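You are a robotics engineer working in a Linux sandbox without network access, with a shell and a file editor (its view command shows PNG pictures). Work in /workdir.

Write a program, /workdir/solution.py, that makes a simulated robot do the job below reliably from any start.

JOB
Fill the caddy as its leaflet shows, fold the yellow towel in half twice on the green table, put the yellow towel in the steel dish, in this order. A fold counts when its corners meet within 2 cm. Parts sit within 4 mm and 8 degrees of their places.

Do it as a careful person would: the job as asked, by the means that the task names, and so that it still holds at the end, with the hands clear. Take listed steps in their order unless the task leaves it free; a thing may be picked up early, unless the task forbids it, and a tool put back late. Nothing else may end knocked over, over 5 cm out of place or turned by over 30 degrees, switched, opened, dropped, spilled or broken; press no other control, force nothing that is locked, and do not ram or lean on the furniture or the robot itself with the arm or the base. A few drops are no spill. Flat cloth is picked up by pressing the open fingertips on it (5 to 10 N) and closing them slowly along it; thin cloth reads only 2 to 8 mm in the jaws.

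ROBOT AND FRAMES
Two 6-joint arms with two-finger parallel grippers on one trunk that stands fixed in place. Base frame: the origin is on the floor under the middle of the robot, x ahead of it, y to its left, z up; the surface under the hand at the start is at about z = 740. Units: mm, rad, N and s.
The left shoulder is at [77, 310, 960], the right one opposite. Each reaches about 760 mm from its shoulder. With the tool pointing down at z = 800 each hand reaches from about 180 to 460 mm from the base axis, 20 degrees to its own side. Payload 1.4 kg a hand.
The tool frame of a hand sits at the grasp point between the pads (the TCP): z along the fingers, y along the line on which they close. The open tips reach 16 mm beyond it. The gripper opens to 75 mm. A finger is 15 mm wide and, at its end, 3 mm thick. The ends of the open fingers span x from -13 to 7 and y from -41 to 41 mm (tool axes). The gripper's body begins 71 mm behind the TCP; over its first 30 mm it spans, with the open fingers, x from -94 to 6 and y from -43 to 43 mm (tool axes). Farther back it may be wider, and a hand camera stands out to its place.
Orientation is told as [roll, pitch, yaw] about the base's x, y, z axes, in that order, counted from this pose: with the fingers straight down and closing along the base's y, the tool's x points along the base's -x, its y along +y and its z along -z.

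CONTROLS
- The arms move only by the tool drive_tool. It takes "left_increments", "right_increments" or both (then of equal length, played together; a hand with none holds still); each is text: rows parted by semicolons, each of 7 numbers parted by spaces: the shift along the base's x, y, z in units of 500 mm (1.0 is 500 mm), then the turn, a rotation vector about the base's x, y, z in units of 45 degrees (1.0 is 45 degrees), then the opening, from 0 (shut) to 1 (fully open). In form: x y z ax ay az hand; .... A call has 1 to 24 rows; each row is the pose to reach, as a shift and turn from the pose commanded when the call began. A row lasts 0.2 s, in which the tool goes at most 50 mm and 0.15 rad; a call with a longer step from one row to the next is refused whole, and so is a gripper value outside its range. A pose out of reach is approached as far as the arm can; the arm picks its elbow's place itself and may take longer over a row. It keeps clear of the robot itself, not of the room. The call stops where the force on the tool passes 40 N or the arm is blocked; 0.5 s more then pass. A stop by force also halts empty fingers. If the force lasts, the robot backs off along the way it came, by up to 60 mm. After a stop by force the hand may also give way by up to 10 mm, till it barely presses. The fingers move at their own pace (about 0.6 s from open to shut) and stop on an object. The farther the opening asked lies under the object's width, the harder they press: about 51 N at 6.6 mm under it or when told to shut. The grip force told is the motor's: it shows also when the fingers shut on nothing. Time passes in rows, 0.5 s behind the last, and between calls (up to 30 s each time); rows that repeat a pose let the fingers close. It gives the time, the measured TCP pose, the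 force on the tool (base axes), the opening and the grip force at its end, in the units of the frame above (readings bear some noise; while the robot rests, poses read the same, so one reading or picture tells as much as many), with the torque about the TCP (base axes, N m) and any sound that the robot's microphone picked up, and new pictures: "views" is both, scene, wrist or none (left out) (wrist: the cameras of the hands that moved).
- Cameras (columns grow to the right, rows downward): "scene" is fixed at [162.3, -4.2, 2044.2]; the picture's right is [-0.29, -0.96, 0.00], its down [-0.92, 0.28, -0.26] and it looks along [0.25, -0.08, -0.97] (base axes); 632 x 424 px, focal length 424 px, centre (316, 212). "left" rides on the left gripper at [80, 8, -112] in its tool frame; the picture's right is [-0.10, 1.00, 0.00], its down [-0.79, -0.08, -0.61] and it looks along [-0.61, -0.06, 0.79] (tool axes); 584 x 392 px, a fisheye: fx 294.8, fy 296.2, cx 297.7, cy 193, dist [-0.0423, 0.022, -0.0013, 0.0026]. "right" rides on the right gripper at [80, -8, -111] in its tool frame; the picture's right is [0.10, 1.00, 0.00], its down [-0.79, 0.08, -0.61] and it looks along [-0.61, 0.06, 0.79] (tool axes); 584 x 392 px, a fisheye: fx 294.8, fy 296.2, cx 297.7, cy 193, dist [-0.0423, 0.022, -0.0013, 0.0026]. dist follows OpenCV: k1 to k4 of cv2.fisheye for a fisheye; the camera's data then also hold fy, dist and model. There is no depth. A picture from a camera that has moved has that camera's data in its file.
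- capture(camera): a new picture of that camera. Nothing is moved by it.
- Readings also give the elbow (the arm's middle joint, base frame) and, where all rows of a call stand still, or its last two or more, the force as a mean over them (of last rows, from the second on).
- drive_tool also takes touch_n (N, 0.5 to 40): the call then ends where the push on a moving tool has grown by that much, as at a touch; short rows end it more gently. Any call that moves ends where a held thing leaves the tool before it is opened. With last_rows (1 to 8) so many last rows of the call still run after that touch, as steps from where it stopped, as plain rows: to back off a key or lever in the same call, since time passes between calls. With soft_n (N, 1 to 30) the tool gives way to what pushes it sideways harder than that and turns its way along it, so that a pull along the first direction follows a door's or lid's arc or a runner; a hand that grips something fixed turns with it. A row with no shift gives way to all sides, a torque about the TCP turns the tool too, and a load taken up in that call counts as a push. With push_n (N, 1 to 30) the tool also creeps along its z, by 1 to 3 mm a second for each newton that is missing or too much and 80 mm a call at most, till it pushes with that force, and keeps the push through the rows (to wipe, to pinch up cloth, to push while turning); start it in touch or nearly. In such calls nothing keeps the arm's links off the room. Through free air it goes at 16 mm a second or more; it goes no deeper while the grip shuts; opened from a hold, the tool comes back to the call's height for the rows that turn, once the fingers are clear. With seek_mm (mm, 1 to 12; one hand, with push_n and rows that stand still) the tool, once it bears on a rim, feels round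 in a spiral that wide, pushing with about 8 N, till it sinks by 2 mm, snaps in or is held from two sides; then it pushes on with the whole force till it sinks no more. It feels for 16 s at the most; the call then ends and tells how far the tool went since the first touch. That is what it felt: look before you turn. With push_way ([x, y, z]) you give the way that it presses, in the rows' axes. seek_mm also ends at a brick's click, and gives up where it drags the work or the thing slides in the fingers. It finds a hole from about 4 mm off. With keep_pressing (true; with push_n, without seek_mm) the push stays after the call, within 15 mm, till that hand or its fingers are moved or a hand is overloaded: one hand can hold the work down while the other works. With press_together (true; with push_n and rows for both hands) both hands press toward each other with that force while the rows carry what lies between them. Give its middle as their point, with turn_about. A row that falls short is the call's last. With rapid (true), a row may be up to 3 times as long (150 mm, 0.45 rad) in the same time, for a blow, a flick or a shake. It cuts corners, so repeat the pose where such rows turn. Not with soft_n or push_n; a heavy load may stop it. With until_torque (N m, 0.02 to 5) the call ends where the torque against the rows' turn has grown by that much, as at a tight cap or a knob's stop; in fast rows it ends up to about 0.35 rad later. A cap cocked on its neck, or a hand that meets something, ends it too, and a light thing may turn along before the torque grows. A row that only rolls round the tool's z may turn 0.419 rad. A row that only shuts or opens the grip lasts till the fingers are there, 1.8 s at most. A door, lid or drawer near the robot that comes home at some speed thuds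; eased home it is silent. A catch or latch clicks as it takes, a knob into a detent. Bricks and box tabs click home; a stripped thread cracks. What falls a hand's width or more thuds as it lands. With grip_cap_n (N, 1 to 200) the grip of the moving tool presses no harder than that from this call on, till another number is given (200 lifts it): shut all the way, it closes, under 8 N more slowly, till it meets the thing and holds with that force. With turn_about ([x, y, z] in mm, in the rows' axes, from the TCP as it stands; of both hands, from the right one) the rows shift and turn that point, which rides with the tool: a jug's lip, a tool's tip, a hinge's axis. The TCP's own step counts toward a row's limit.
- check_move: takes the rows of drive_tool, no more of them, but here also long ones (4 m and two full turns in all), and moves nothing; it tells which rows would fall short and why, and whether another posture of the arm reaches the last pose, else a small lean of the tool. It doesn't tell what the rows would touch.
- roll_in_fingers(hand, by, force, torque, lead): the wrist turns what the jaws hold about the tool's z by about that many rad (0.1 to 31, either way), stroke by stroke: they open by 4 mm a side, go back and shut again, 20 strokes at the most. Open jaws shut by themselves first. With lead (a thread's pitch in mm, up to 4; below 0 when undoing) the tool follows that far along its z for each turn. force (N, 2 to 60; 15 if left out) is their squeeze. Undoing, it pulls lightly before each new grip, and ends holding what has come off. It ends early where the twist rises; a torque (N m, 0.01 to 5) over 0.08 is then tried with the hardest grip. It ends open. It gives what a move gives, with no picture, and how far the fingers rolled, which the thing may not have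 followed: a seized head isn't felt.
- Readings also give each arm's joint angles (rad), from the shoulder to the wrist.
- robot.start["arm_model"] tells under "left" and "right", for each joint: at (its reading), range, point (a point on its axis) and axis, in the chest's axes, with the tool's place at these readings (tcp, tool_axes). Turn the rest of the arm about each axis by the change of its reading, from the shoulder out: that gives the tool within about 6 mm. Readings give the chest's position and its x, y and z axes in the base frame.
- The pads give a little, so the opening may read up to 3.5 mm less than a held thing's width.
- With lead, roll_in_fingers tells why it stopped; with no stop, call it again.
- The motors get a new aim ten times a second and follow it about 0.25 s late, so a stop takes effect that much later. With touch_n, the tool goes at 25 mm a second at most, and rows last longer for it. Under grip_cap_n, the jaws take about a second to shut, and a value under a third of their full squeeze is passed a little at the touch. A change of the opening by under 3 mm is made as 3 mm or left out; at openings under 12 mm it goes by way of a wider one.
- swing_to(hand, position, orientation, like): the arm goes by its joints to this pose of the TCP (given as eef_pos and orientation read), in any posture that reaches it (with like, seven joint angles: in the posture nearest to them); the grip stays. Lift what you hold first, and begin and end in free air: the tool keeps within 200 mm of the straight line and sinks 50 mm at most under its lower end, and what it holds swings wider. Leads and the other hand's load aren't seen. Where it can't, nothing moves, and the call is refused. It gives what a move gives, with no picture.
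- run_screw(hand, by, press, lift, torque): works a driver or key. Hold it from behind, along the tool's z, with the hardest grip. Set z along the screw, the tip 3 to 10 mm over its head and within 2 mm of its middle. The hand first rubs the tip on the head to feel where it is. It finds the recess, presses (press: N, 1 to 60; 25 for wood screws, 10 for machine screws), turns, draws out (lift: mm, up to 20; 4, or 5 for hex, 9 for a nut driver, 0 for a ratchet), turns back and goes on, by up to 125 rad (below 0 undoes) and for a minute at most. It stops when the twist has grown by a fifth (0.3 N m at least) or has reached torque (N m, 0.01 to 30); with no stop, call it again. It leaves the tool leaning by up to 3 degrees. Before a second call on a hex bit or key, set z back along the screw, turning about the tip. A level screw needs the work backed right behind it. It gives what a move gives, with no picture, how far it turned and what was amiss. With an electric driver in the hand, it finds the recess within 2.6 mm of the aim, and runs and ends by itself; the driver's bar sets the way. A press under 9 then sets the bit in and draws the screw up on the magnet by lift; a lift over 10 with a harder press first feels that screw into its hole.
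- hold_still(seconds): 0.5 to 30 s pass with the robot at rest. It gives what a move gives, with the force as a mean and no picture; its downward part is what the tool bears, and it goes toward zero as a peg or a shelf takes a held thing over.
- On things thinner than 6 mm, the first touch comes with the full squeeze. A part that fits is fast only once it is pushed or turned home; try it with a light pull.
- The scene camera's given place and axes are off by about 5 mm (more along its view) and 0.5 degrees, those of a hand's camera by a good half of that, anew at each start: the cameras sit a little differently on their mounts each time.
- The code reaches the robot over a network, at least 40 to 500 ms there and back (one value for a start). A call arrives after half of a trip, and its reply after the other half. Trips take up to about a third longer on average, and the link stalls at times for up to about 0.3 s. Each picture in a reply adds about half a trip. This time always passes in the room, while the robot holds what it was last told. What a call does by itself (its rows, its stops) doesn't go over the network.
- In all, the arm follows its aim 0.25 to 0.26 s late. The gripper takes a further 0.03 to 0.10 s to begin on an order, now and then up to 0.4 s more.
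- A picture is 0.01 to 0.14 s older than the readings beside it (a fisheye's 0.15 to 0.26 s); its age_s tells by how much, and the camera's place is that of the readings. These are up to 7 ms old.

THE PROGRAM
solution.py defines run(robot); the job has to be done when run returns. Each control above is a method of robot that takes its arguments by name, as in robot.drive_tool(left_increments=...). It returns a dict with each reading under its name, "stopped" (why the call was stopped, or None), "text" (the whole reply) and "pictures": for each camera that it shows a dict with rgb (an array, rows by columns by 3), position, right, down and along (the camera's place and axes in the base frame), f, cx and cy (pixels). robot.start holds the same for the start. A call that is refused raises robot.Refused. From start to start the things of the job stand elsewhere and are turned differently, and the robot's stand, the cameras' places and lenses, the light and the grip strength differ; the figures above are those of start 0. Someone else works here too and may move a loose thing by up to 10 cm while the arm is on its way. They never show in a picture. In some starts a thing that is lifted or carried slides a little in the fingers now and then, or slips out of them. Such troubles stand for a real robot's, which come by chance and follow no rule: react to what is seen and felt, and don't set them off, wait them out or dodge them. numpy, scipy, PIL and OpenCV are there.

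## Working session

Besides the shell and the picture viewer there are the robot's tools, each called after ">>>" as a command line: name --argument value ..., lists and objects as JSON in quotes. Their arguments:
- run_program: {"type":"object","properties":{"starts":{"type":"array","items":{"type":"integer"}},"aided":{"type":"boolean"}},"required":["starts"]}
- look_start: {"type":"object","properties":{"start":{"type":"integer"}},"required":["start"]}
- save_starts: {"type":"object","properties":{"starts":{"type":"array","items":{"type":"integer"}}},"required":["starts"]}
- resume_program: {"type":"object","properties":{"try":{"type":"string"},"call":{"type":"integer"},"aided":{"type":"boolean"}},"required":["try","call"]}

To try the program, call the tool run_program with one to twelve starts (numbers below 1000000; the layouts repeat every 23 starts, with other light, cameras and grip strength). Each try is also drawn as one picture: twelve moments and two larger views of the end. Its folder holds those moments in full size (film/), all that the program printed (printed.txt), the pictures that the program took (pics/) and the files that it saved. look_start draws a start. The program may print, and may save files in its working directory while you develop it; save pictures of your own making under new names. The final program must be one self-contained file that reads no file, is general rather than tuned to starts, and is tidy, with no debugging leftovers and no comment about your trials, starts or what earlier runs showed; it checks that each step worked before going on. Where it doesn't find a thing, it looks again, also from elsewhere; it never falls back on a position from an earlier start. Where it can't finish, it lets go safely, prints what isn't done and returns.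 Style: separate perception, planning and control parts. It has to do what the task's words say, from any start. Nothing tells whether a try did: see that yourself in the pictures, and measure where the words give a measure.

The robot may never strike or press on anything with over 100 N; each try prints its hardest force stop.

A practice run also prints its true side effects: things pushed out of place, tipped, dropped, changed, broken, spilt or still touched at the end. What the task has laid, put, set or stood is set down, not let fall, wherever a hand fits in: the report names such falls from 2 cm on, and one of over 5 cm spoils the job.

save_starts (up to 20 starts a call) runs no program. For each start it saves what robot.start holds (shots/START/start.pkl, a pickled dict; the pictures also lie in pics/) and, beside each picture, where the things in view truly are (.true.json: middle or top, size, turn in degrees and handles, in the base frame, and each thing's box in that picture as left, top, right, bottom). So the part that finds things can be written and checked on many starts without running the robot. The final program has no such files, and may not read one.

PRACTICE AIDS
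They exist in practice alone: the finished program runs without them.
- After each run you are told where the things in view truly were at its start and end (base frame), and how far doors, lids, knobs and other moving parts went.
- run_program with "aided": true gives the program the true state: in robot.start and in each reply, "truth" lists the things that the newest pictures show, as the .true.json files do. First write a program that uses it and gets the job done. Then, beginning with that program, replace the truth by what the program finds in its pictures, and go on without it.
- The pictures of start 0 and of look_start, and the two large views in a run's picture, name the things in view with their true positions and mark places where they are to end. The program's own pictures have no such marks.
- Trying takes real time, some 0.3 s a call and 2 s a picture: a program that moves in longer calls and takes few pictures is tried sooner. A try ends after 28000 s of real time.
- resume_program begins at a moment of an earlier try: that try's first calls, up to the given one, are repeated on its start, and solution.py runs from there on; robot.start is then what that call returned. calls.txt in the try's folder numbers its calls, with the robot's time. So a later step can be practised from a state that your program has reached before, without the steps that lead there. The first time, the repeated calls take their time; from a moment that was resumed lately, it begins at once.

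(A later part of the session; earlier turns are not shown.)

```bash
cd /workdir; cat src/d_towel.py src/g_moves.py
```

```text
from c_things import *  # build: drop

# ======================================================================================
# Perception: the towel
# ======================================================================================
CLOTH_Z = TABLE_Z + 3.0
TOWEL_WIDTH, TOWEL_LENGTH = 278.0, 385.0
LAYER = 6.0
FLAT_FLAW = 1.4


def fit_line(points):
    """A point on the best straight line through the points, its direction and their scatter about it."""
    middle = points.mean(axis=0)
    values, vectors = np.linalg.eigh((points - middle).T @ (points - middle) / len(points))
    direction = vectors[:, -1] * (np.sign(vectors[:, -1] @ (points[-1] - points[0])) or 1.0)
    return middle, direction, math.sqrt(max(values[-2], 0.0))


def crossing(first, second):
    """Where two level lines (point, direction) meet."""
    (p, u), (q, v) = first[:2], second[:2]
    return p + u * np.cross(q - p, v)[2] / (np.cross(u, v)[2] + 1e-9)


class Corner:
    """A corner of the outline; `ahead` leaves it anticlockwise along the outline and `behind` clockwise.

    With `under`, it is the corner of the uppermost layer, which lies on so many others.
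    """

    def __init__(self, point, ahead, behind, flaw=0.0, index=0, under=0):
        self.point, self.ahead, self.behind, self.flaw, self.index, self.under = point, ahead, behind, flaw, index, under
        self.inward = unit(ahead + behind)

    def placed(self, pose):
        return Corner(pose.to_world(self.point), pose.R @ self.ahead, pose.R @ self.behind, self.flaw, self.index, self.under)

    def uppermost(self, view, under):
        """The corner of the uppermost layer here, as the view shows it."""
        frame = Pose(self.point, rot_z(bearing(self.inward) - math.pi / 4))
        ends = layer_ends(view, frame, self.point[2] + LAYER * under, True)
        return Corner(self.point if ends is None else frame.to_world(ends), *frame.R.T[:2], under=under)


class Hem:
    """A short side of the towel that lies free between two corners, named as seen from outside the cloth.

    `flat` names the ends that lie flat; at the other one, if there is one, the cloth is bunched.
    """

    def __init__(self, left, right, flat=()):
        self.left, self.right, self.flat = left, right, list(flat)
        self.span, self.along = np.linalg.norm(right.point - left.point), unit(right.point - left.point)
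        self.flaw = left.flaw + right.flaw + max(TOWEL_WIDTH - 10.0 - self.span, 0.0) / 25.0


class TowelMap:
    """The towel's outline on the table, put together from views."""

    STEP = 2.0

    def __init__(self, middle, half=450.0, cell=2.0, z=CLOTH_Z):
        self.grid, self.z = Grid(np.asarray(middle)[:2] - half, np.asarray(middle)[:2] + half, cell), z
        self.points = self.grid.points(z)
        self.rgb = np.full(self.points.shape, np.nan, np.float32)
        self.quality = np.zeros(self.grid.shape)
        self.bare = np.zeros(self.grid.shape, bool)
        self.mask = self.bare.copy()
        self.outline = np.zeros((0, 3))
        self.eyes = []

    def add(self, view, hidden=None):
        rgb = view.colours(self.points)
        sight = view.camera.pose.p - self.points
        length = np.linalg.norm(sight, axis=-1)
        quality = np.where(np.isfinite(rgb[..., 0]), (sight[..., 2] / length) ** 3 * 300.0 / (length + 300.0), 0.0)
        if hidden is not None:
            quality[hidden(view.camera.pose.p, self.points)] = 0.0
        better = quality > self.quality
        self.rgb[better], self.quality[better] = rgb[better], quality[better]
        self.bare |= ndimage.binary_erosion(is_table(rgb) & (quality > 0.1))
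        self.eyes.append(view.camera.pose.p)
        self._trace()

    def _trace(self):
        mask = ndimage.binary_closing(is_towel(self.rgb) & ~self.bare, iterations=2)
        labels, count = ndimage.label(ndimage.binary_opening(mask))
        sizes = np.bincount(labels.ravel())[1:] * self.grid.cell ** 2
        if count == 0 or sizes.max() < 1500.0:
            self.mask, self.outline = np.zeros_like(mask), np.zeros((0, 3))
            return
        self.mask = ndimage.binary_fill_holes(ndimage.binary_dilation(labels == sizes.argmax() + 1) & mask)
        fine = cv2.resize(cv2.GaussianBlur(self.mask.astype(np.float32), (0, 0), 0.7), None, fx=2, fy=2)
        contours = cv2.findContours((fine > 0.42).astype(np.uint8), cv2.RETR_EXTERNAL, cv2.CHAIN_APPROX_NONE)[0]
        points = self.grid.place(max(contours, key=len)[:, 0, ::-1] / 2.0 - 0.25, self.z)
        points = ndimage.gaussian_filter1d(points, 1.0, axis=0, mode="wrap")
        points = points[::-1] if np.cross(points, np.roll(points, -1, axis=0))[:, 2].sum() < 0 else points
        run = np.concatenate([[0.0], np.cumsum(np.linalg.norm(np.diff(points, axis=0), axis=1))])
        self.outline = np.stack([np.interp(np.arange(0.0, run[-1], self.STEP), run, axis) for axis in points.T], 1)

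    @property
    def area(self):
        return self.mask.sum() * self.grid.cell ** 2

    @property
    def middle(self):
        return self.points[self.mask].mean(axis=0)

    def doubtful(self, least=0.2):
        """Points of the outline next to which the table has not been seen well."""
        near = ndimage.minimum_filter(self.quality, 7)
        return self.outline[self.grid.lookup(near, self.outline) < least]

    def stretch(self, index, first, last):
        """The outline from `first` to `last` mm onward from the point with this index."""
        steps = np.arange(round(first / self.STEP), round(last / self.STEP), 1 if last > first else -1)
        return self.outline[(index + steps) % len(self.outline)]

    def corners(self):
        """The outline's convex corners, those most like a flat, free corner of the cloth first."""
        if len(self.outline) < 60:
            return []
        ahead, behind = (np.roll(self.outline, k, axis=0) - self.outline for k in (-10, 10))
        angles = np.arctan2(np.cross(ahead, behind)[:, 2], np.sum(ahead * behind, axis=1)) % (2 * math.pi)
        peaks = (angles == ndimage.minimum_filter1d(angles, 17, mode="wrap")) & (angles < 2.5)
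        shade = np.nan_to_num(self.rgb[..., 0])
        seen = ndimage.minimum_filter(self.quality, 5) > 0.05
        corners = []
        for index in np.flatnonzero(peaks):
            lines = [fit_line(self.stretch(index, sign * 6.0, sign * 46.0)) for sign in (1.0, -1.0)]
            point, angle = crossing(*lines), math.acos(np.clip(lines[0][1] @ lines[1][1], -1.0, 1.0))
            blunt = np.linalg.norm(self.stretch(index, -10.0, 10.0) - point, axis=1).min()
            point = point if blunt < 8.0 else self.outline[index]
            patch = point + np.array([a * lines[0][1] + b * lines[1][1]
                                      for a in range(7, 46, 4) for b in range(7, 46, 4) if a + b < 62])
            tones = self.grid.lookup(shade, patch)
            flaw = ((angle - math.pi / 2) / 0.3) ** 2 + (max(blunt - 2.0, 0.0) / 3.0) ** 2
            flaw += (lines[0][2] ** 2 + lines[1][2] ** 2) / 1.2 ** 2 + (tones.std() / (tones.mean() + 1) / 0.1) ** 2
            if self.grid.lookup(seen, self.stretch(index, -20.0, 20.0)).min() > 0.5:
                corners.append(Corner(point, lines[0][1], lines[1][1], math.sqrt(flaw), index))
        return sorted(corners, key=lambda corner: corner.flaw)

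    def tips(self):
        """The corners by how likely they are the cloth's own: in a heap, those stand out farthest."""
        return sorted(self.corners(), key=lambda corner: corner.flaw - min(np.linalg.norm(corner.point - self.middle), 165.0) / 10.0)

    def corner_near(self, point, reach=30.0):
        near = [corner for corner in self.corners() if np.linalg.norm((corner.point - point)[:2]) < reach]
        return near[0] if near else None

    def hem_end(self, held, hem):
        """The corner whose hem, "ahead" or "behind", runs straight to a hand that holds its other end; or None."""
        for corner in self.corners():
            toward = at_height(held - corner.point, 0.0)
            if corner.flaw < 3.5 and 185.0 < np.linalg.norm(toward) < TOWEL_WIDTH + 8.0 and getattr(corner, hem) @ unit(toward) > 0.85:
                return corner
        return None

    def straight_run(self, corner, sign):
        """How far the outline runs on from the corner, ahead (1) or behind (-1), without a bend."""
        points = self.stretch(corner.index, 0.0, sign * 420.0)
        chords = line_of_sight(points[0], points[10:])[0]
        turned = np.sum(chords[:-12] * line_of_sight(points[10:-12], points[22:])[0], axis=1) < 0.87
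        return self.STEP * (14 + np.argmax([*turned, True]))

    def hems(self, left_at=None):
        """The stretches of the outline that are short sides of the towel, the flattest first.

        `left_at` tells where a corner has just been left, which may be too bunched to show as one.
        """
        hems, shade = [], np.nan_to_num(self.rgb[..., 0])
        for left, right in itertools.permutations([corner for corner in self.corners() if corner.flaw < 5.0], 2):
            hem, run = Hem(left, right), self.STEP * ((right.index - left.index) % len(self.outline))
            if not -55.0 < hem.span - TOWEL_WIDTH < 12.0 or run > 1.1 * hem.span:
                continue
            edge, inward = self.stretch(left.index, 16.0, run - 16.0), np.cross(UP, hem.along)
            border = self.grid.lookup(shade, edge[:, None] + np.outer((8.0, 14.0, 20.0, 26.0), inward))
            for end, strip, along in (("left", border[:-35], left.ahead), ("right", border[35:], -right.behind)):
                if getattr(hem, end).flaw < FLAT_FLAW and along @ hem.along > 0.92 and strip.std() < 0.08 * strip.mean():
                    hem.flat.append(end)
            if hem.flat and np.abs((edge - left.point) @ inward).max() < 20.0:
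                hems.append(hem)
        for end, along in (("left", "ahead"), ("right", "behind")) if left_at is not None and not hems else ():
            corner = self.hem_end(left_at, along)
            if corner is not None and corner.flaw < FLAT_FLAW:
                bunch = Corner(corner.point + (TOWEL_WIDTH - 20.0) * unit(left_at - corner.point), UP, UP, 4.0)
                hems.append(Hem(corner, bunch, [end]) if end == "left" else Hem(bunch, corner, [end]))
        return sorted(hems, key=lambda hem: (-len(hem.flat), hem.flaw))

    def rectangle(self, yaw=0.0):
        """The rectangle that fits the outline's sides, with its x axis near this yaw."""
        turn = math.radians(cv2.minAreaRect(self.outline[:, :2].astype(np.float32))[2])
        frame = Pose(self.middle, rot_z(yaw + wrap(4 * (turn - yaw)) / 4))
        for _ in range(2):
            local = frame.to_local(self.outline)[:, :2]
            scaled = (local - (local.max(axis=0) + local.min(axis=0)) / 2) / np.ptp(local, axis=0)
            sides = [(sign * scaled[:, axis] > 0.25) & (np.abs(scaled[:, 1 - axis]) < 0.4)
                     for axis in (0, 1) for sign in (-1, 1)]
            slopes = [np.polyfit(local[side, 1 - k // 2], local[side, k // 2], 1)[0] for k, side in enumerate(sides)]
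            low, high = np.reshape([np.median(local[side, k // 2]) for k, side in enumerate(sides)], (2, 2)).T
            frame = frame @ Pose((*(low + high) / 2, 0.0), rot_z(np.mean(slopes * np.array([-1, -1, 1, 1]))))
        return Rectangle(frame, high - low, np.abs(np.max(np.abs(frame.to_local(self.outline)[:, :2]) - (high - low) / 2, axis=1)))


class Rectangle:
    """The folded towel's frame and size, and how far its outline strays from that."""

    def __init__(self, frame, size, strays=0.0):
        self.frame, self.size, self.stray = frame, size, float(np.quantile(strays, 0.95))

    def corner_frame(self, x, y):
        """The frame at a corner (x and y are 1 or -1) whose axes run inward along the sides."""
        return self.frame @ Pose((x * self.size[0] / 2, y * self.size[1] / 2, 0.0), np.diag([-x, -y, 1.0]))

    def corner(self, x, y, under=0):
        frame = self.corner_frame(x, y)
        return Corner(frame.p, *frame.R.T[:2][::int(x * y)], under=under)

    def corners(self):
        return [self.corner(x, y) for x, y in ((-1, 1), (-1, -1), (1, -1), (1, 1))]

    def fits(self, length, width):
        return self.stray < 14.0 and all(-12.0 < excess < 24.0 for excess in self.size - (length, width))


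def layer_ends(view, corner, z, uppermost):
    """Where the uppermost layer, or else the cloth as a whole, ends at this corner frame; None if that is not seen.

    Lines are followed outward from within the cloth: a layer's edge shows as a sudden fall in brightness.
    """
    run, depths = np.arange(65.0, -30.0, -0.5), np.array([15.0, 15.0, 0.0])
    for axis, spread in ((0, 30.0), (1, 30.0), (0, 14.0), (1, 14.0)):
        lines = depths[1 - axis] + np.linspace(4.0, 4.0 + spread, 12)
        rgb = view.colours(at_height(corner.p, z) + lines[:, None, None] * corner.R[:, 1 - axis]
                           + run[:, None] * corner.R[:, axis])
        shade = ndimage.gaussian_filter(np.log(rgb[..., 0] + rgb[..., 1] + 10.0), 0.7)
        ends = (rgb[..., 0] < 1.35 * rgb[..., 2])[:, 3:-2] | uppermost & (shade[:, :-5] - shade[:, 5:] > 0.13)
        if ends.any(axis=1).mean() < 0.7:
            return None
        depths[axis] = np.median(run[ends.argmax(axis=1)][ends.any(axis=1)]) - (2.0 if uppermost else 1.0)
    return depths


class Heap(Thing):
    """The towel as something to keep clear of: a mound over its outline."""

    def __init__(self, towel):
        self.grid, self.middle = towel.grid, towel.middle
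        self.gaps = towel.grid.cell * (ndimage.distance_transform_edt(~towel.mask)
                                       - ndimage.distance_transform_edt(towel.mask))

    def distance(self, points):
        gaps, heights = self.grid.lookup(self.gaps, points, 200.0), np.asarray(points)[..., 2] - TABLE_Z
        return np.maximum(np.maximum(gaps + 8.0, heights - 55.0), 0.7 * (gaps + heights))

    def hides(self, eye, points):
        rays = line_of_sight(eye, points)[0]
        return np.any([self.distance(points - back * rays) < -3.0 for back in (10.0, 25.0, 40.0)], axis=0)
from f_rig import *  # build: drop

# Hand poses (x, y, z, yaw, tilt) from which the cameras together see all of the table that the arms reach.
STATIONS = {"left": [(280, 230, 960, -0.15, -0.05), (400, 130, 1000, -0.35, 0.15), (450, 170, 1010, -0.15, 0.45),
                     (460, 400, 1010, 0.1, 0.35), (330, 450, 970, 0.3, 0.05)],
            "right": [(280, -570, 970, -0.6, 0.05), (400, -520, 1010, -0.3, 0.3), (460, -300, 1010, 0.0, 0.45),
                      (410, -130, 1000, 0.2, 0.2), (260, -110, 960, 0.6, 0.0)]}
STATION_SHIFTS = ((0.0, 0.0, 0.0), (-25.0, 45.0, 25.0), (-10.0, -45.0, -15.0))


class Trouble(Exception):
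    """A step did not go as planned; whoever asked for it may look again and retry."""


class Load:
    """A part in a hand, at `grip` in the tool frame."""

    def __init__(self, name, grip):
        self.name, self.shape, self.grip = name, SHAPES[name], grip

    def balls(self):
        balls = self.shape.balls()
        return np.column_stack([self.grip.to_world(balls[:, :3]), balls[:, 3]])

    def solid(self, hand):
        return Solid(self.shape, hand @ self.grip)


class Operator:
    """Planned moves and looks, shared by the steps of the job."""

    def __init__(self, robot):
        self.rig = Rig(robot)
        self.calibration = self.rig.calibration
        self.scene = Scene(self.calibration)
        self.space = Space(self.scene)
        self.loads = {side: None for side in SIDES}
        self.surveys = 0

    def note_arms(self):
        for side in SIDES:
            self.space.note_arm(side, self.rig.hand(side), self.rig.arms[side].opening)

    def go(self, side, goal, opening=None, ignore=(), lift=0.0, again=True):
        """Take the hand to a true pose through free air, after lifting it straight up by `lift`."""
        self.note_arms()
        width, load = max(self.rig.arms[side].width, opening or 0.0), self.loads[side]
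        start = self.rig.hand(side).shifted(lift * UP)
        way = self.space.route(side, start, goal, width, load and load.balls(), ignore)
        if way is None:
            raise Trouble(f"the {side} hand has no free way")
        first = straight(self.rig.hand(side), start, 20.0) + [start] if lift else []
        if not self.rig.move(side, *first, *way, opening=opening, step=49.5, turn=0.148):
            note('cut', self.rig.reply['text'][:260])
            if again and self.rig.reply["stopped"] is None:
                return self.go(side, goal, opening, ignore, again=False)
            raise Trouble(f"the {side} hand was stopped on its way")
        if goal.p[2] > TABLE_Z + 150.0:
            self.rig.renew_aim(side)
        self.rig.settle({side: goal}, 9.0, 1)
        if np.linalg.norm(self.rig.hand(side).p - goal.p) > 15.0:
            raise Trouble(f"the {side} hand has not arrived")

    def rise(self, side, height):
        """Lift the hand by up to this much, as straight as its reach allows."""
        hand = self.rig.hand(side)
        for rise in np.arange(height, 0.0, -10.0):
            goal = self.space.lifted(side, hand, hand.p[2] + rise)
            if goal is not None and np.linalg.norm((goal.p - hand.p)[:2]) < 0.4 * rise:
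                self.rig.move(side, goal, step=20.0)
                return

    def rest_pose(self, side):
        sign = 1.0 if side == "left" else -1.0
        return Pose((260.0, sign * 520.0, 960.0), hand_axes(sign * 0.8, 0.1))

    def park(self, side):
        if np.linalg.norm(self.rig.hand(side).p - self.rest_pose(side).p) > 30.0:
            self.go(side, self.rest_pose(side))

    def look(self, side, expect_caddy=False):
        """A view from the hand, placed exactly; the scene learns from it."""
        view = self.rig.picture(side)
        held = [load.solid(self.rig.hand(hand)) for hand, load in self.loads.items() if load]
        view.shows_caddy = self.scene.align(view, held)
        if view.shows_caddy is False and expect_caddy:
            view.shows_caddy = self.scene.find_caddy([view], held)
        self.scene.check_parts(view, held)
        return view

    def view(self, side, points, heights, avoid=(), expect_caddy=False):
        """Move the open hand to where its camera shows the points, and look."""
        self.note_arms()
        pose = self.space.viewpoint(side, np.atleast_2d(points), heights, self.rig.hand(side), avoid)
        if pose is None:
            raise Trouble(f"the {side} hand has no place to look from")
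        self.go(side, pose, None if self.loads[side] else FULL_OPENING)
        return self.look(side, expect_caddy)

    def survey(self):
        """Look over the whole table with both hands, from other places each time, and find everything anew."""
        views, shift = [], STATION_SHIFTS[self.surveys % len(STATION_SHIFTS)]
        self.surveys += 1
        for side in SIDES if self.scene.things else ():
            self.park(side)
        for stations in zip(*STATIONS.values()):
            goals = {side: Pose(np.add(station[:3], shift), hand_axes(*station[3:]))
                     for side, station in zip(STATIONS, stations)}
            ways = {side: self.space.sweep(side, self.rig.hand(side), goal) for side, goal in goals.items()}
            self.rig.follow(ways, 49.5, 0.148, rest=2, openings={side: [FULL_OPENING] for side in SIDES})
            views += [self.rig.picture(side) for side in SIDES]
        self.scene.take_in(views, [load.name for load in self.loads.values() if load])
```

```bash
cd /workdir; cat src/f_rig.py src/d_scene.py
```

```text
from e_cloth import *  # build: drop

# ======================================================================================
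# Control: the arms, moved in true poses
# ======================================================================================
MOST_ROWS = 24
JOINT_STIFFNESS = 1000.0 * np.array([80.0, 80.0, 80.0, 10.0, 10.0, 10.0])


class Arm:
    """One arm's latest readings and the pose that it was last told to take."""

    def __init__(self, side, start):
        self.side = side
        self.kinematics = Kinematics(start["arm_model"][side], np.array(start["chest position"], float))
        self.take(start)
        self.aim, self.opening = self.read, FULL_OPENING
        self.aim_is_exact = True
        self.nominal_mount = self.read.inverse() @ Camera(start["pictures"][side]).pose

    def take(self, reply):
        def reading(name):
            return np.array(reply[f"{self.side}_{name}"], float)

        turn = Rotation.from_euler("xyz", reading("orientation")).as_matrix()
        self.read = Pose(reading("eef_pos"), turn @ FINGERS_DOWN)
        self.q = reading("joint angles")[list(Kinematics.MOVING)]
        self.force = reading("mean force" if f"{self.side}_mean force" in reply else "wrist_force")
        self.width = float(reading("grip_width"))

    def give(self, pose, force, point):
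        """How far the command must lie beyond `pose` for the hand to exert `force` at `point`."""
        q = self.kinematics.inverse(pose)[0]
        tool, points, axes = self.kinematics.chain(q)
        torques = np.cross(axes, point - points) @ force
        return tool.twist_to(self.kinematics.forward(q + torques / JOINT_STIFFNESS))


class Rig:
    """Drives the robot: turns true poses into rows, follows the commands and takes pictures."""

    def __init__(self, robot):
        self.robot = robot
        self.arms = {side: Arm(side, robot.start) for side in SIDES}
        self.kinematics = {side: arm.kinematics for side, arm in self.arms.items()}
        self.calibration = Calibration(self.kinematics)
        self.reply, self.at_rest = robot.start, True
        for side, arm in self.arms.items():
            view = View(side, robot.start["pictures"][side], arm.read, arm.q, arm.width)
            self.calibration.mounts[side] = measure_mount([view], arm.nominal_mount)

    def hand(self, side):
        """Where the hand truly is."""
        return self.calibration.true_tool(side, self.arms[side].read, self.arms[side].q)

    def drive(self, paths, openings=None, **options):
        """Play commanded poses (and openings in mm) row by row; tells whether all rows ran."""
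        openings = openings or {}
        count = max(len(rows) for rows in (*paths.values(), *openings.values()))
        for first in range(0, count, MOST_ROWS):
            arguments = {}
            for side in {*paths, *openings}:
                arm = self.arms[side]
                path, widths = paths.get(side, [arm.aim]), openings.get(side, [arm.opening])
                rows = []
                for k in range(first, min(count, first + MOST_ROWS)):
                    pose, width = path[min(k, len(path) - 1)], widths[min(k, len(widths) - 1)]
                    twist = arm.aim.twist_to(pose)
                    numbers = [*twist[:3] / 500, *twist[3:] / (math.pi / 4), np.clip(width / FULL_OPENING, 0, 1)]
                    rows.append(" ".join(f"{number:.5f}" for number in numbers))
                arguments[f"{side}_increments"] = "; ".join(rows)
                arm.aim, arm.opening = pose, width
            self.take(self.robot.drive_tool(views="none", **arguments, **options))
            if self.reply["stopped"] is not None or "out of reach" in self.reply["text"]:
                for side in {*paths, *openings}:
                    self.arms[side].aim, self.arms[side].aim_is_exact = self.arms[side].read, False
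                return False
        return True

    def renew_aim(self, side):
        """In free air, give the arm its aim anew if a call that ended early has left that in doubt."""
        arm = self.arms[side]
        if arm.aim_is_exact:
            return
        angles = Rotation.from_matrix(arm.aim.R @ FINGERS_DOWN.T).as_euler("xyz")
        note('renew', side, arm.aim.twist_to(arm.read) * [1, 1, 1, 57, 57, 57])
        try:
            self.take(self.robot.swing_to(hand=side, position=arm.aim.p.tolist(), orientation=angles.tolist(),
                                          like=[float(angle) for angle in self.reply[f"{side}_joint angles"]]))
        except self.robot.Refused as refusal:
            note('refused', refusal)
            return
        note('renewed', side, arm.aim.twist_to(arm.read) * [1, 1, 1, 57, 57, 57], self.reply['stopped'])
        arm.aim_is_exact = self.reply["stopped"] is None

    def take(self, reply):
        self.reply, self.at_rest = reply, False
        for arm in self.arms.values():
            arm.take(reply)

    def follow(self, ways, step=45.0, turn=0.13, rest=1, openings=None, **options):
        """Move the hands through true poses on straight lines; all hands pass their n-th pose together."""
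        paths = {side: [] for side in ways}
        for k in range(max(len(way) for way in ways.values())):
            legs = {}
            for side, way in ways.items():
                start = paths[side][-1] if paths[side] else self.arms[side].aim
                legs[side] = (start, self.calibration.reading_for(side, way[min(k, len(way) - 1)]))
            count = max(len(straight(start, end, step, turn)) for start, end in legs.values())
            for side, (start, end) in legs.items():
                paths[side] += [start.toward(end, (n + 1) / count) for n in range(count)]
        return self.drive({side: path + path[-1:] * rest for side, path in paths.items()}, openings, **options)

    def move(self, side, *way, opening=None, **options):
        return self.follow({side: way}, openings=None if opening is None else {side: [opening]}, **options)

    def play(self, side, poses, openings=None):
        """Move the hand through true poses, one a row."""
        path = [self.calibration.reading_for(side, pose) for pose in poses]
        return self.drive({side: straight(self.arms[side].aim, path[0]) + path[1:]}, openings and {side: openings})

    def nudge(self, twists, step=20.0, rest=1, **options):
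        """Shift the commands by these twists, whatever they were."""
        paths = {side: straight(self.arms[side].aim, self.arms[side].aim.nudged(twist), step, 0.1)
                 for side, twist in twists.items()}
        return self.drive({side: path + path[-1:] * rest for side, path in paths.items()}, **options)

    def settle(self, goals, tolerance=0.6, rounds=3):
        """Correct the commands until the hands rest at these true poses."""
        for _ in range(rounds):
            misses = {side: self.hand(side).twist_to(goal) for side, goal in goals.items()}
            misses = {side: miss for side, miss in misses.items()
                      if max(np.linalg.norm(miss[:3]), 60 * np.linalg.norm(miss[3:])) > tolerance}
            if not misses or not self.nudge(misses):
                break

    def grip(self, openings, rows=4, **options):
        """Bring the fingers to these openings (mm) evenly over so many rows."""
        ramps = {side: list(np.linspace(self.arms[side].opening, width, rows + 1)[1:])
                 for side, width in openings.items()}
        return self.drive({}, ramps, **options)

    def picture(self, side):
        """A new view from the resting hand, placed by the arm's model."""
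        if not self.at_rest:
            self.take(self.robot.hold_still(seconds=0.5))
            self.at_rest = True
        arm = self.arms[side]
        picture = self.robot.capture(camera=side)["pictures"][side]
        read = Camera(picture).pose @ arm.nominal_mount.inverse()
        view = View(side, picture, read, arm.kinematics.inverse(read)[0], arm.width)
        view.mask_hand(self.calibration.mounts[side])
        self.calibration.place(view)
        return view
from d_towel import *  # build: drop

# ======================================================================================
# Perception: the scene as a whole
# ======================================================================================
# The plate that carries the arms reaches out over the table.
PLATE = Block.box(Pose((0.0, 0.0, 841.0), np.eye(3)), (168.0, 500.0, 16.0))
HOLE_DEPTH = 17.0
# Where each part belongs, in the leaflet's order: its hole, and its foot's height above that hole's floor.
SEATS = {"bowl": ("bowl", 0.0), "soap": ("bowl", 4.0), "lid": ("bowl", 36.0), "wax": ("wax", 0.0),
         "oil": ("oil", 0.0), "talc": ("talc", 0.0), "flask": ("flask", 0.0), "brush": ("brush", 0.0)}


def seat_in_caddy(name):
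    hole, rise = SEATS[name]
    return Pose((*CADDY_HOLES[hole][:2], rise - HOLE_DEPTH), np.eye(3))


class Scene:
    """Where the things are, kept up to date from the views."""

    def __init__(self, calibration):
        self.calibration = calibration
        self.things = {}
        self.seated = {}
        self.lost = set()

    @property
    def empty_holes(self):
        return [name for name in CADDY_HOLES if name not in self.seated]

    def seat(self, name):
        return self.calibration.caddy @ seat_in_caddy(name)

    def hidden(self, *but, held=()):
        return hidden_by([thing for name, thing in self.things.items() if name not in but] + [PLATE, *held])

    def follow_caddy(self):
        caddy = self.calibration.caddy
        half_height = (CADDY_TOP - TABLE_Z) / 2
        self.things["caddy"] = Block.box(caddy.shifted(-half_height * UP), (*CADDY_HALF, half_height))
        for name, place in self.seated.items():
            self.things[name] = Solid(SHAPES[name], caddy @ place)

    def align(self, view, held=()):
        """Place the view exactly, by the caddy and the table's edges. Tells whether the caddy was where it is thought to be."""
        found = self.calibration.absorb(view, self.empty_holes, self.hidden("caddy", held=held))
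        if self.calibration.has_caddy:
            self.follow_caddy()
        return found

    def find_caddy(self, views, held=()):
        """Search the views for the caddy (near its last place, if it had one), and confirm it by its edges."""
        calibration = self.calibration
        known, last = calibration.has_caddy, calibration.state[calibration.CADDY].copy()
        grid = Grid(last[:2] - 250.0, last[:2] + 250.0, 3.0) if known else Grid((50.0, -750.0), (800.0, 750.0), 4.0)
        yaws = last[2] + np.arange(-0.9, 0.91, 0.075) if known else np.arange(0.0, 2 * math.pi, 0.1)
        for view in views:
            score, place = search_caddy(view, grid, yaws, self.empty_holes)
            if score > 0.3:
                calibration.set_caddy(place)
                self.follow_caddy()
                if self.align(view, held):
                    return True
        calibration.set_caddy(last)
        calibration.has_caddy = known
        self.follow_caddy()
        return False

    def free_feet(self, views, middle=None, reach=None):
        """Places on the table that the views show as not bare and that no large thing takes up."""
        points = table_grid(self.calibration, 5.0).points(TABLE_Z).reshape(-1, 3)
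        keep = top_view(views, points, "table") < 0.62
        keep &= np.any([np.isfinite(view.colours(points)[:, 0]) for view in views], axis=0)
        for name in {"caddy", "dish", "leaflet"} & set(self.things):
            keep &= self.things[name].distance(points + 5.0 * UP) > 3.0
        return points[keep if middle is None else keep & (np.linalg.norm(points - middle, axis=1) < reach)]

    def find_part(self, name, views, feet):
        """Search these places for a loose part; tells whether it was found."""
        for _ in range(3):
            score, foot = search_part(views, SHAPES[name], feet) if len(feet) else (0.0, None)
            if score < 0.3:
                break
            near = sorted(views, key=lambda view: -part_evidence(view, SHAPES[name], foot[None])[1][0])[:3]
            part, share = fit_part(near, Solid.standing(SHAPES[name], foot), on_level(4.0), self.hidden(name, "towel"))
            if share > 0.45:
                self.things[name] = part
                self.lost.discard(name)
                return True
            feet = feet[np.linalg.norm(feet - foot, axis=1) > 15.0]
        self.lost.add(name)
        return False

    def take_in(self, views, in_hand=()):
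        """Find everything anew in views of the whole table."""
        self.things = {}
        for view in views:
            self.calibration.place(view)
        if not self.find_caddy(views):
            self.things = {}
            return
        for view in views:
            self.align(view)
        if not self.calibration.has_table:
            self.calibration.set_table(search_table(views))
            for view in views + views:
                self.align(view)
        for name, search in (("dish", search_dish), ("leaflet", search_leaflet)):
            thing = search(views, self.calibration)
            self.things.update({name: thing} if thing else {})
        feet = self.free_feet(views)
        for name in SEATS:
            if name not in self.seated and name not in in_hand:
                self.find_part(name, views, feet)
        towel = TowelMap(self.calibration.table.p, TABLE_HALF[1], 4.0)
        for view in views:
            towel.add(view)
        if towel.area:
            self.things["towel"] = Heap(towel)

    def check_parts(self, view, held=()):
        """See whether the loose parts that the view should show are still there, and follow those that are not."""
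        for name in [name for name in SEATS if name in self.things and name not in self.seated]:
            part = self.things[name]
            axis = part.pose.to_world(np.outer((0.1, 0.5, 0.9), part.shape.height * UP))
            agreement, weight = part_evidence(view, part.shape, part.pose.p[None])
            if weight[0] < 0.45 or self.hidden(name, held=held)(view.camera.pose.p, axis).any():
                continue
            fitted, share = fit_part([view], part, on_level(3.0), self.hidden(name, held=held))
            if share > 0.45:
                self.things[name] = fitted
            elif agreement[0] < 0.25:
                self.find_part(name, [view], self.free_feet([view], part.pose.p, 130.0))

    def shows_soap_in_bowl(self, view):
        """Whether the bowl stands in its hole and is pink where the seated soap has its top."""
        seat = self.seat("soap")
        top = seat.to_world(Curve.circle((0.0, 0.0, SHAPES["soap"].height), 10.0, 24).points)
        pink = likeness(view.colours(top), COLOUR_NAMES.index("pink"))
        bowl = fit_part([view], self.things["bowl"], on_level(1.0, 1.0, 0.02), hidden_by([PLATE]), (4.0, 2.5, 2.0))
        note('soap', np.sum(pink > 0.1), np.isfinite(pink).sum(), np.nanmedian(pink), bowl[1])
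        return np.sum(pink > 0.05) >= max(8, 0.7 * np.isfinite(pink).sum()) and bowl[1] > 0.3
```

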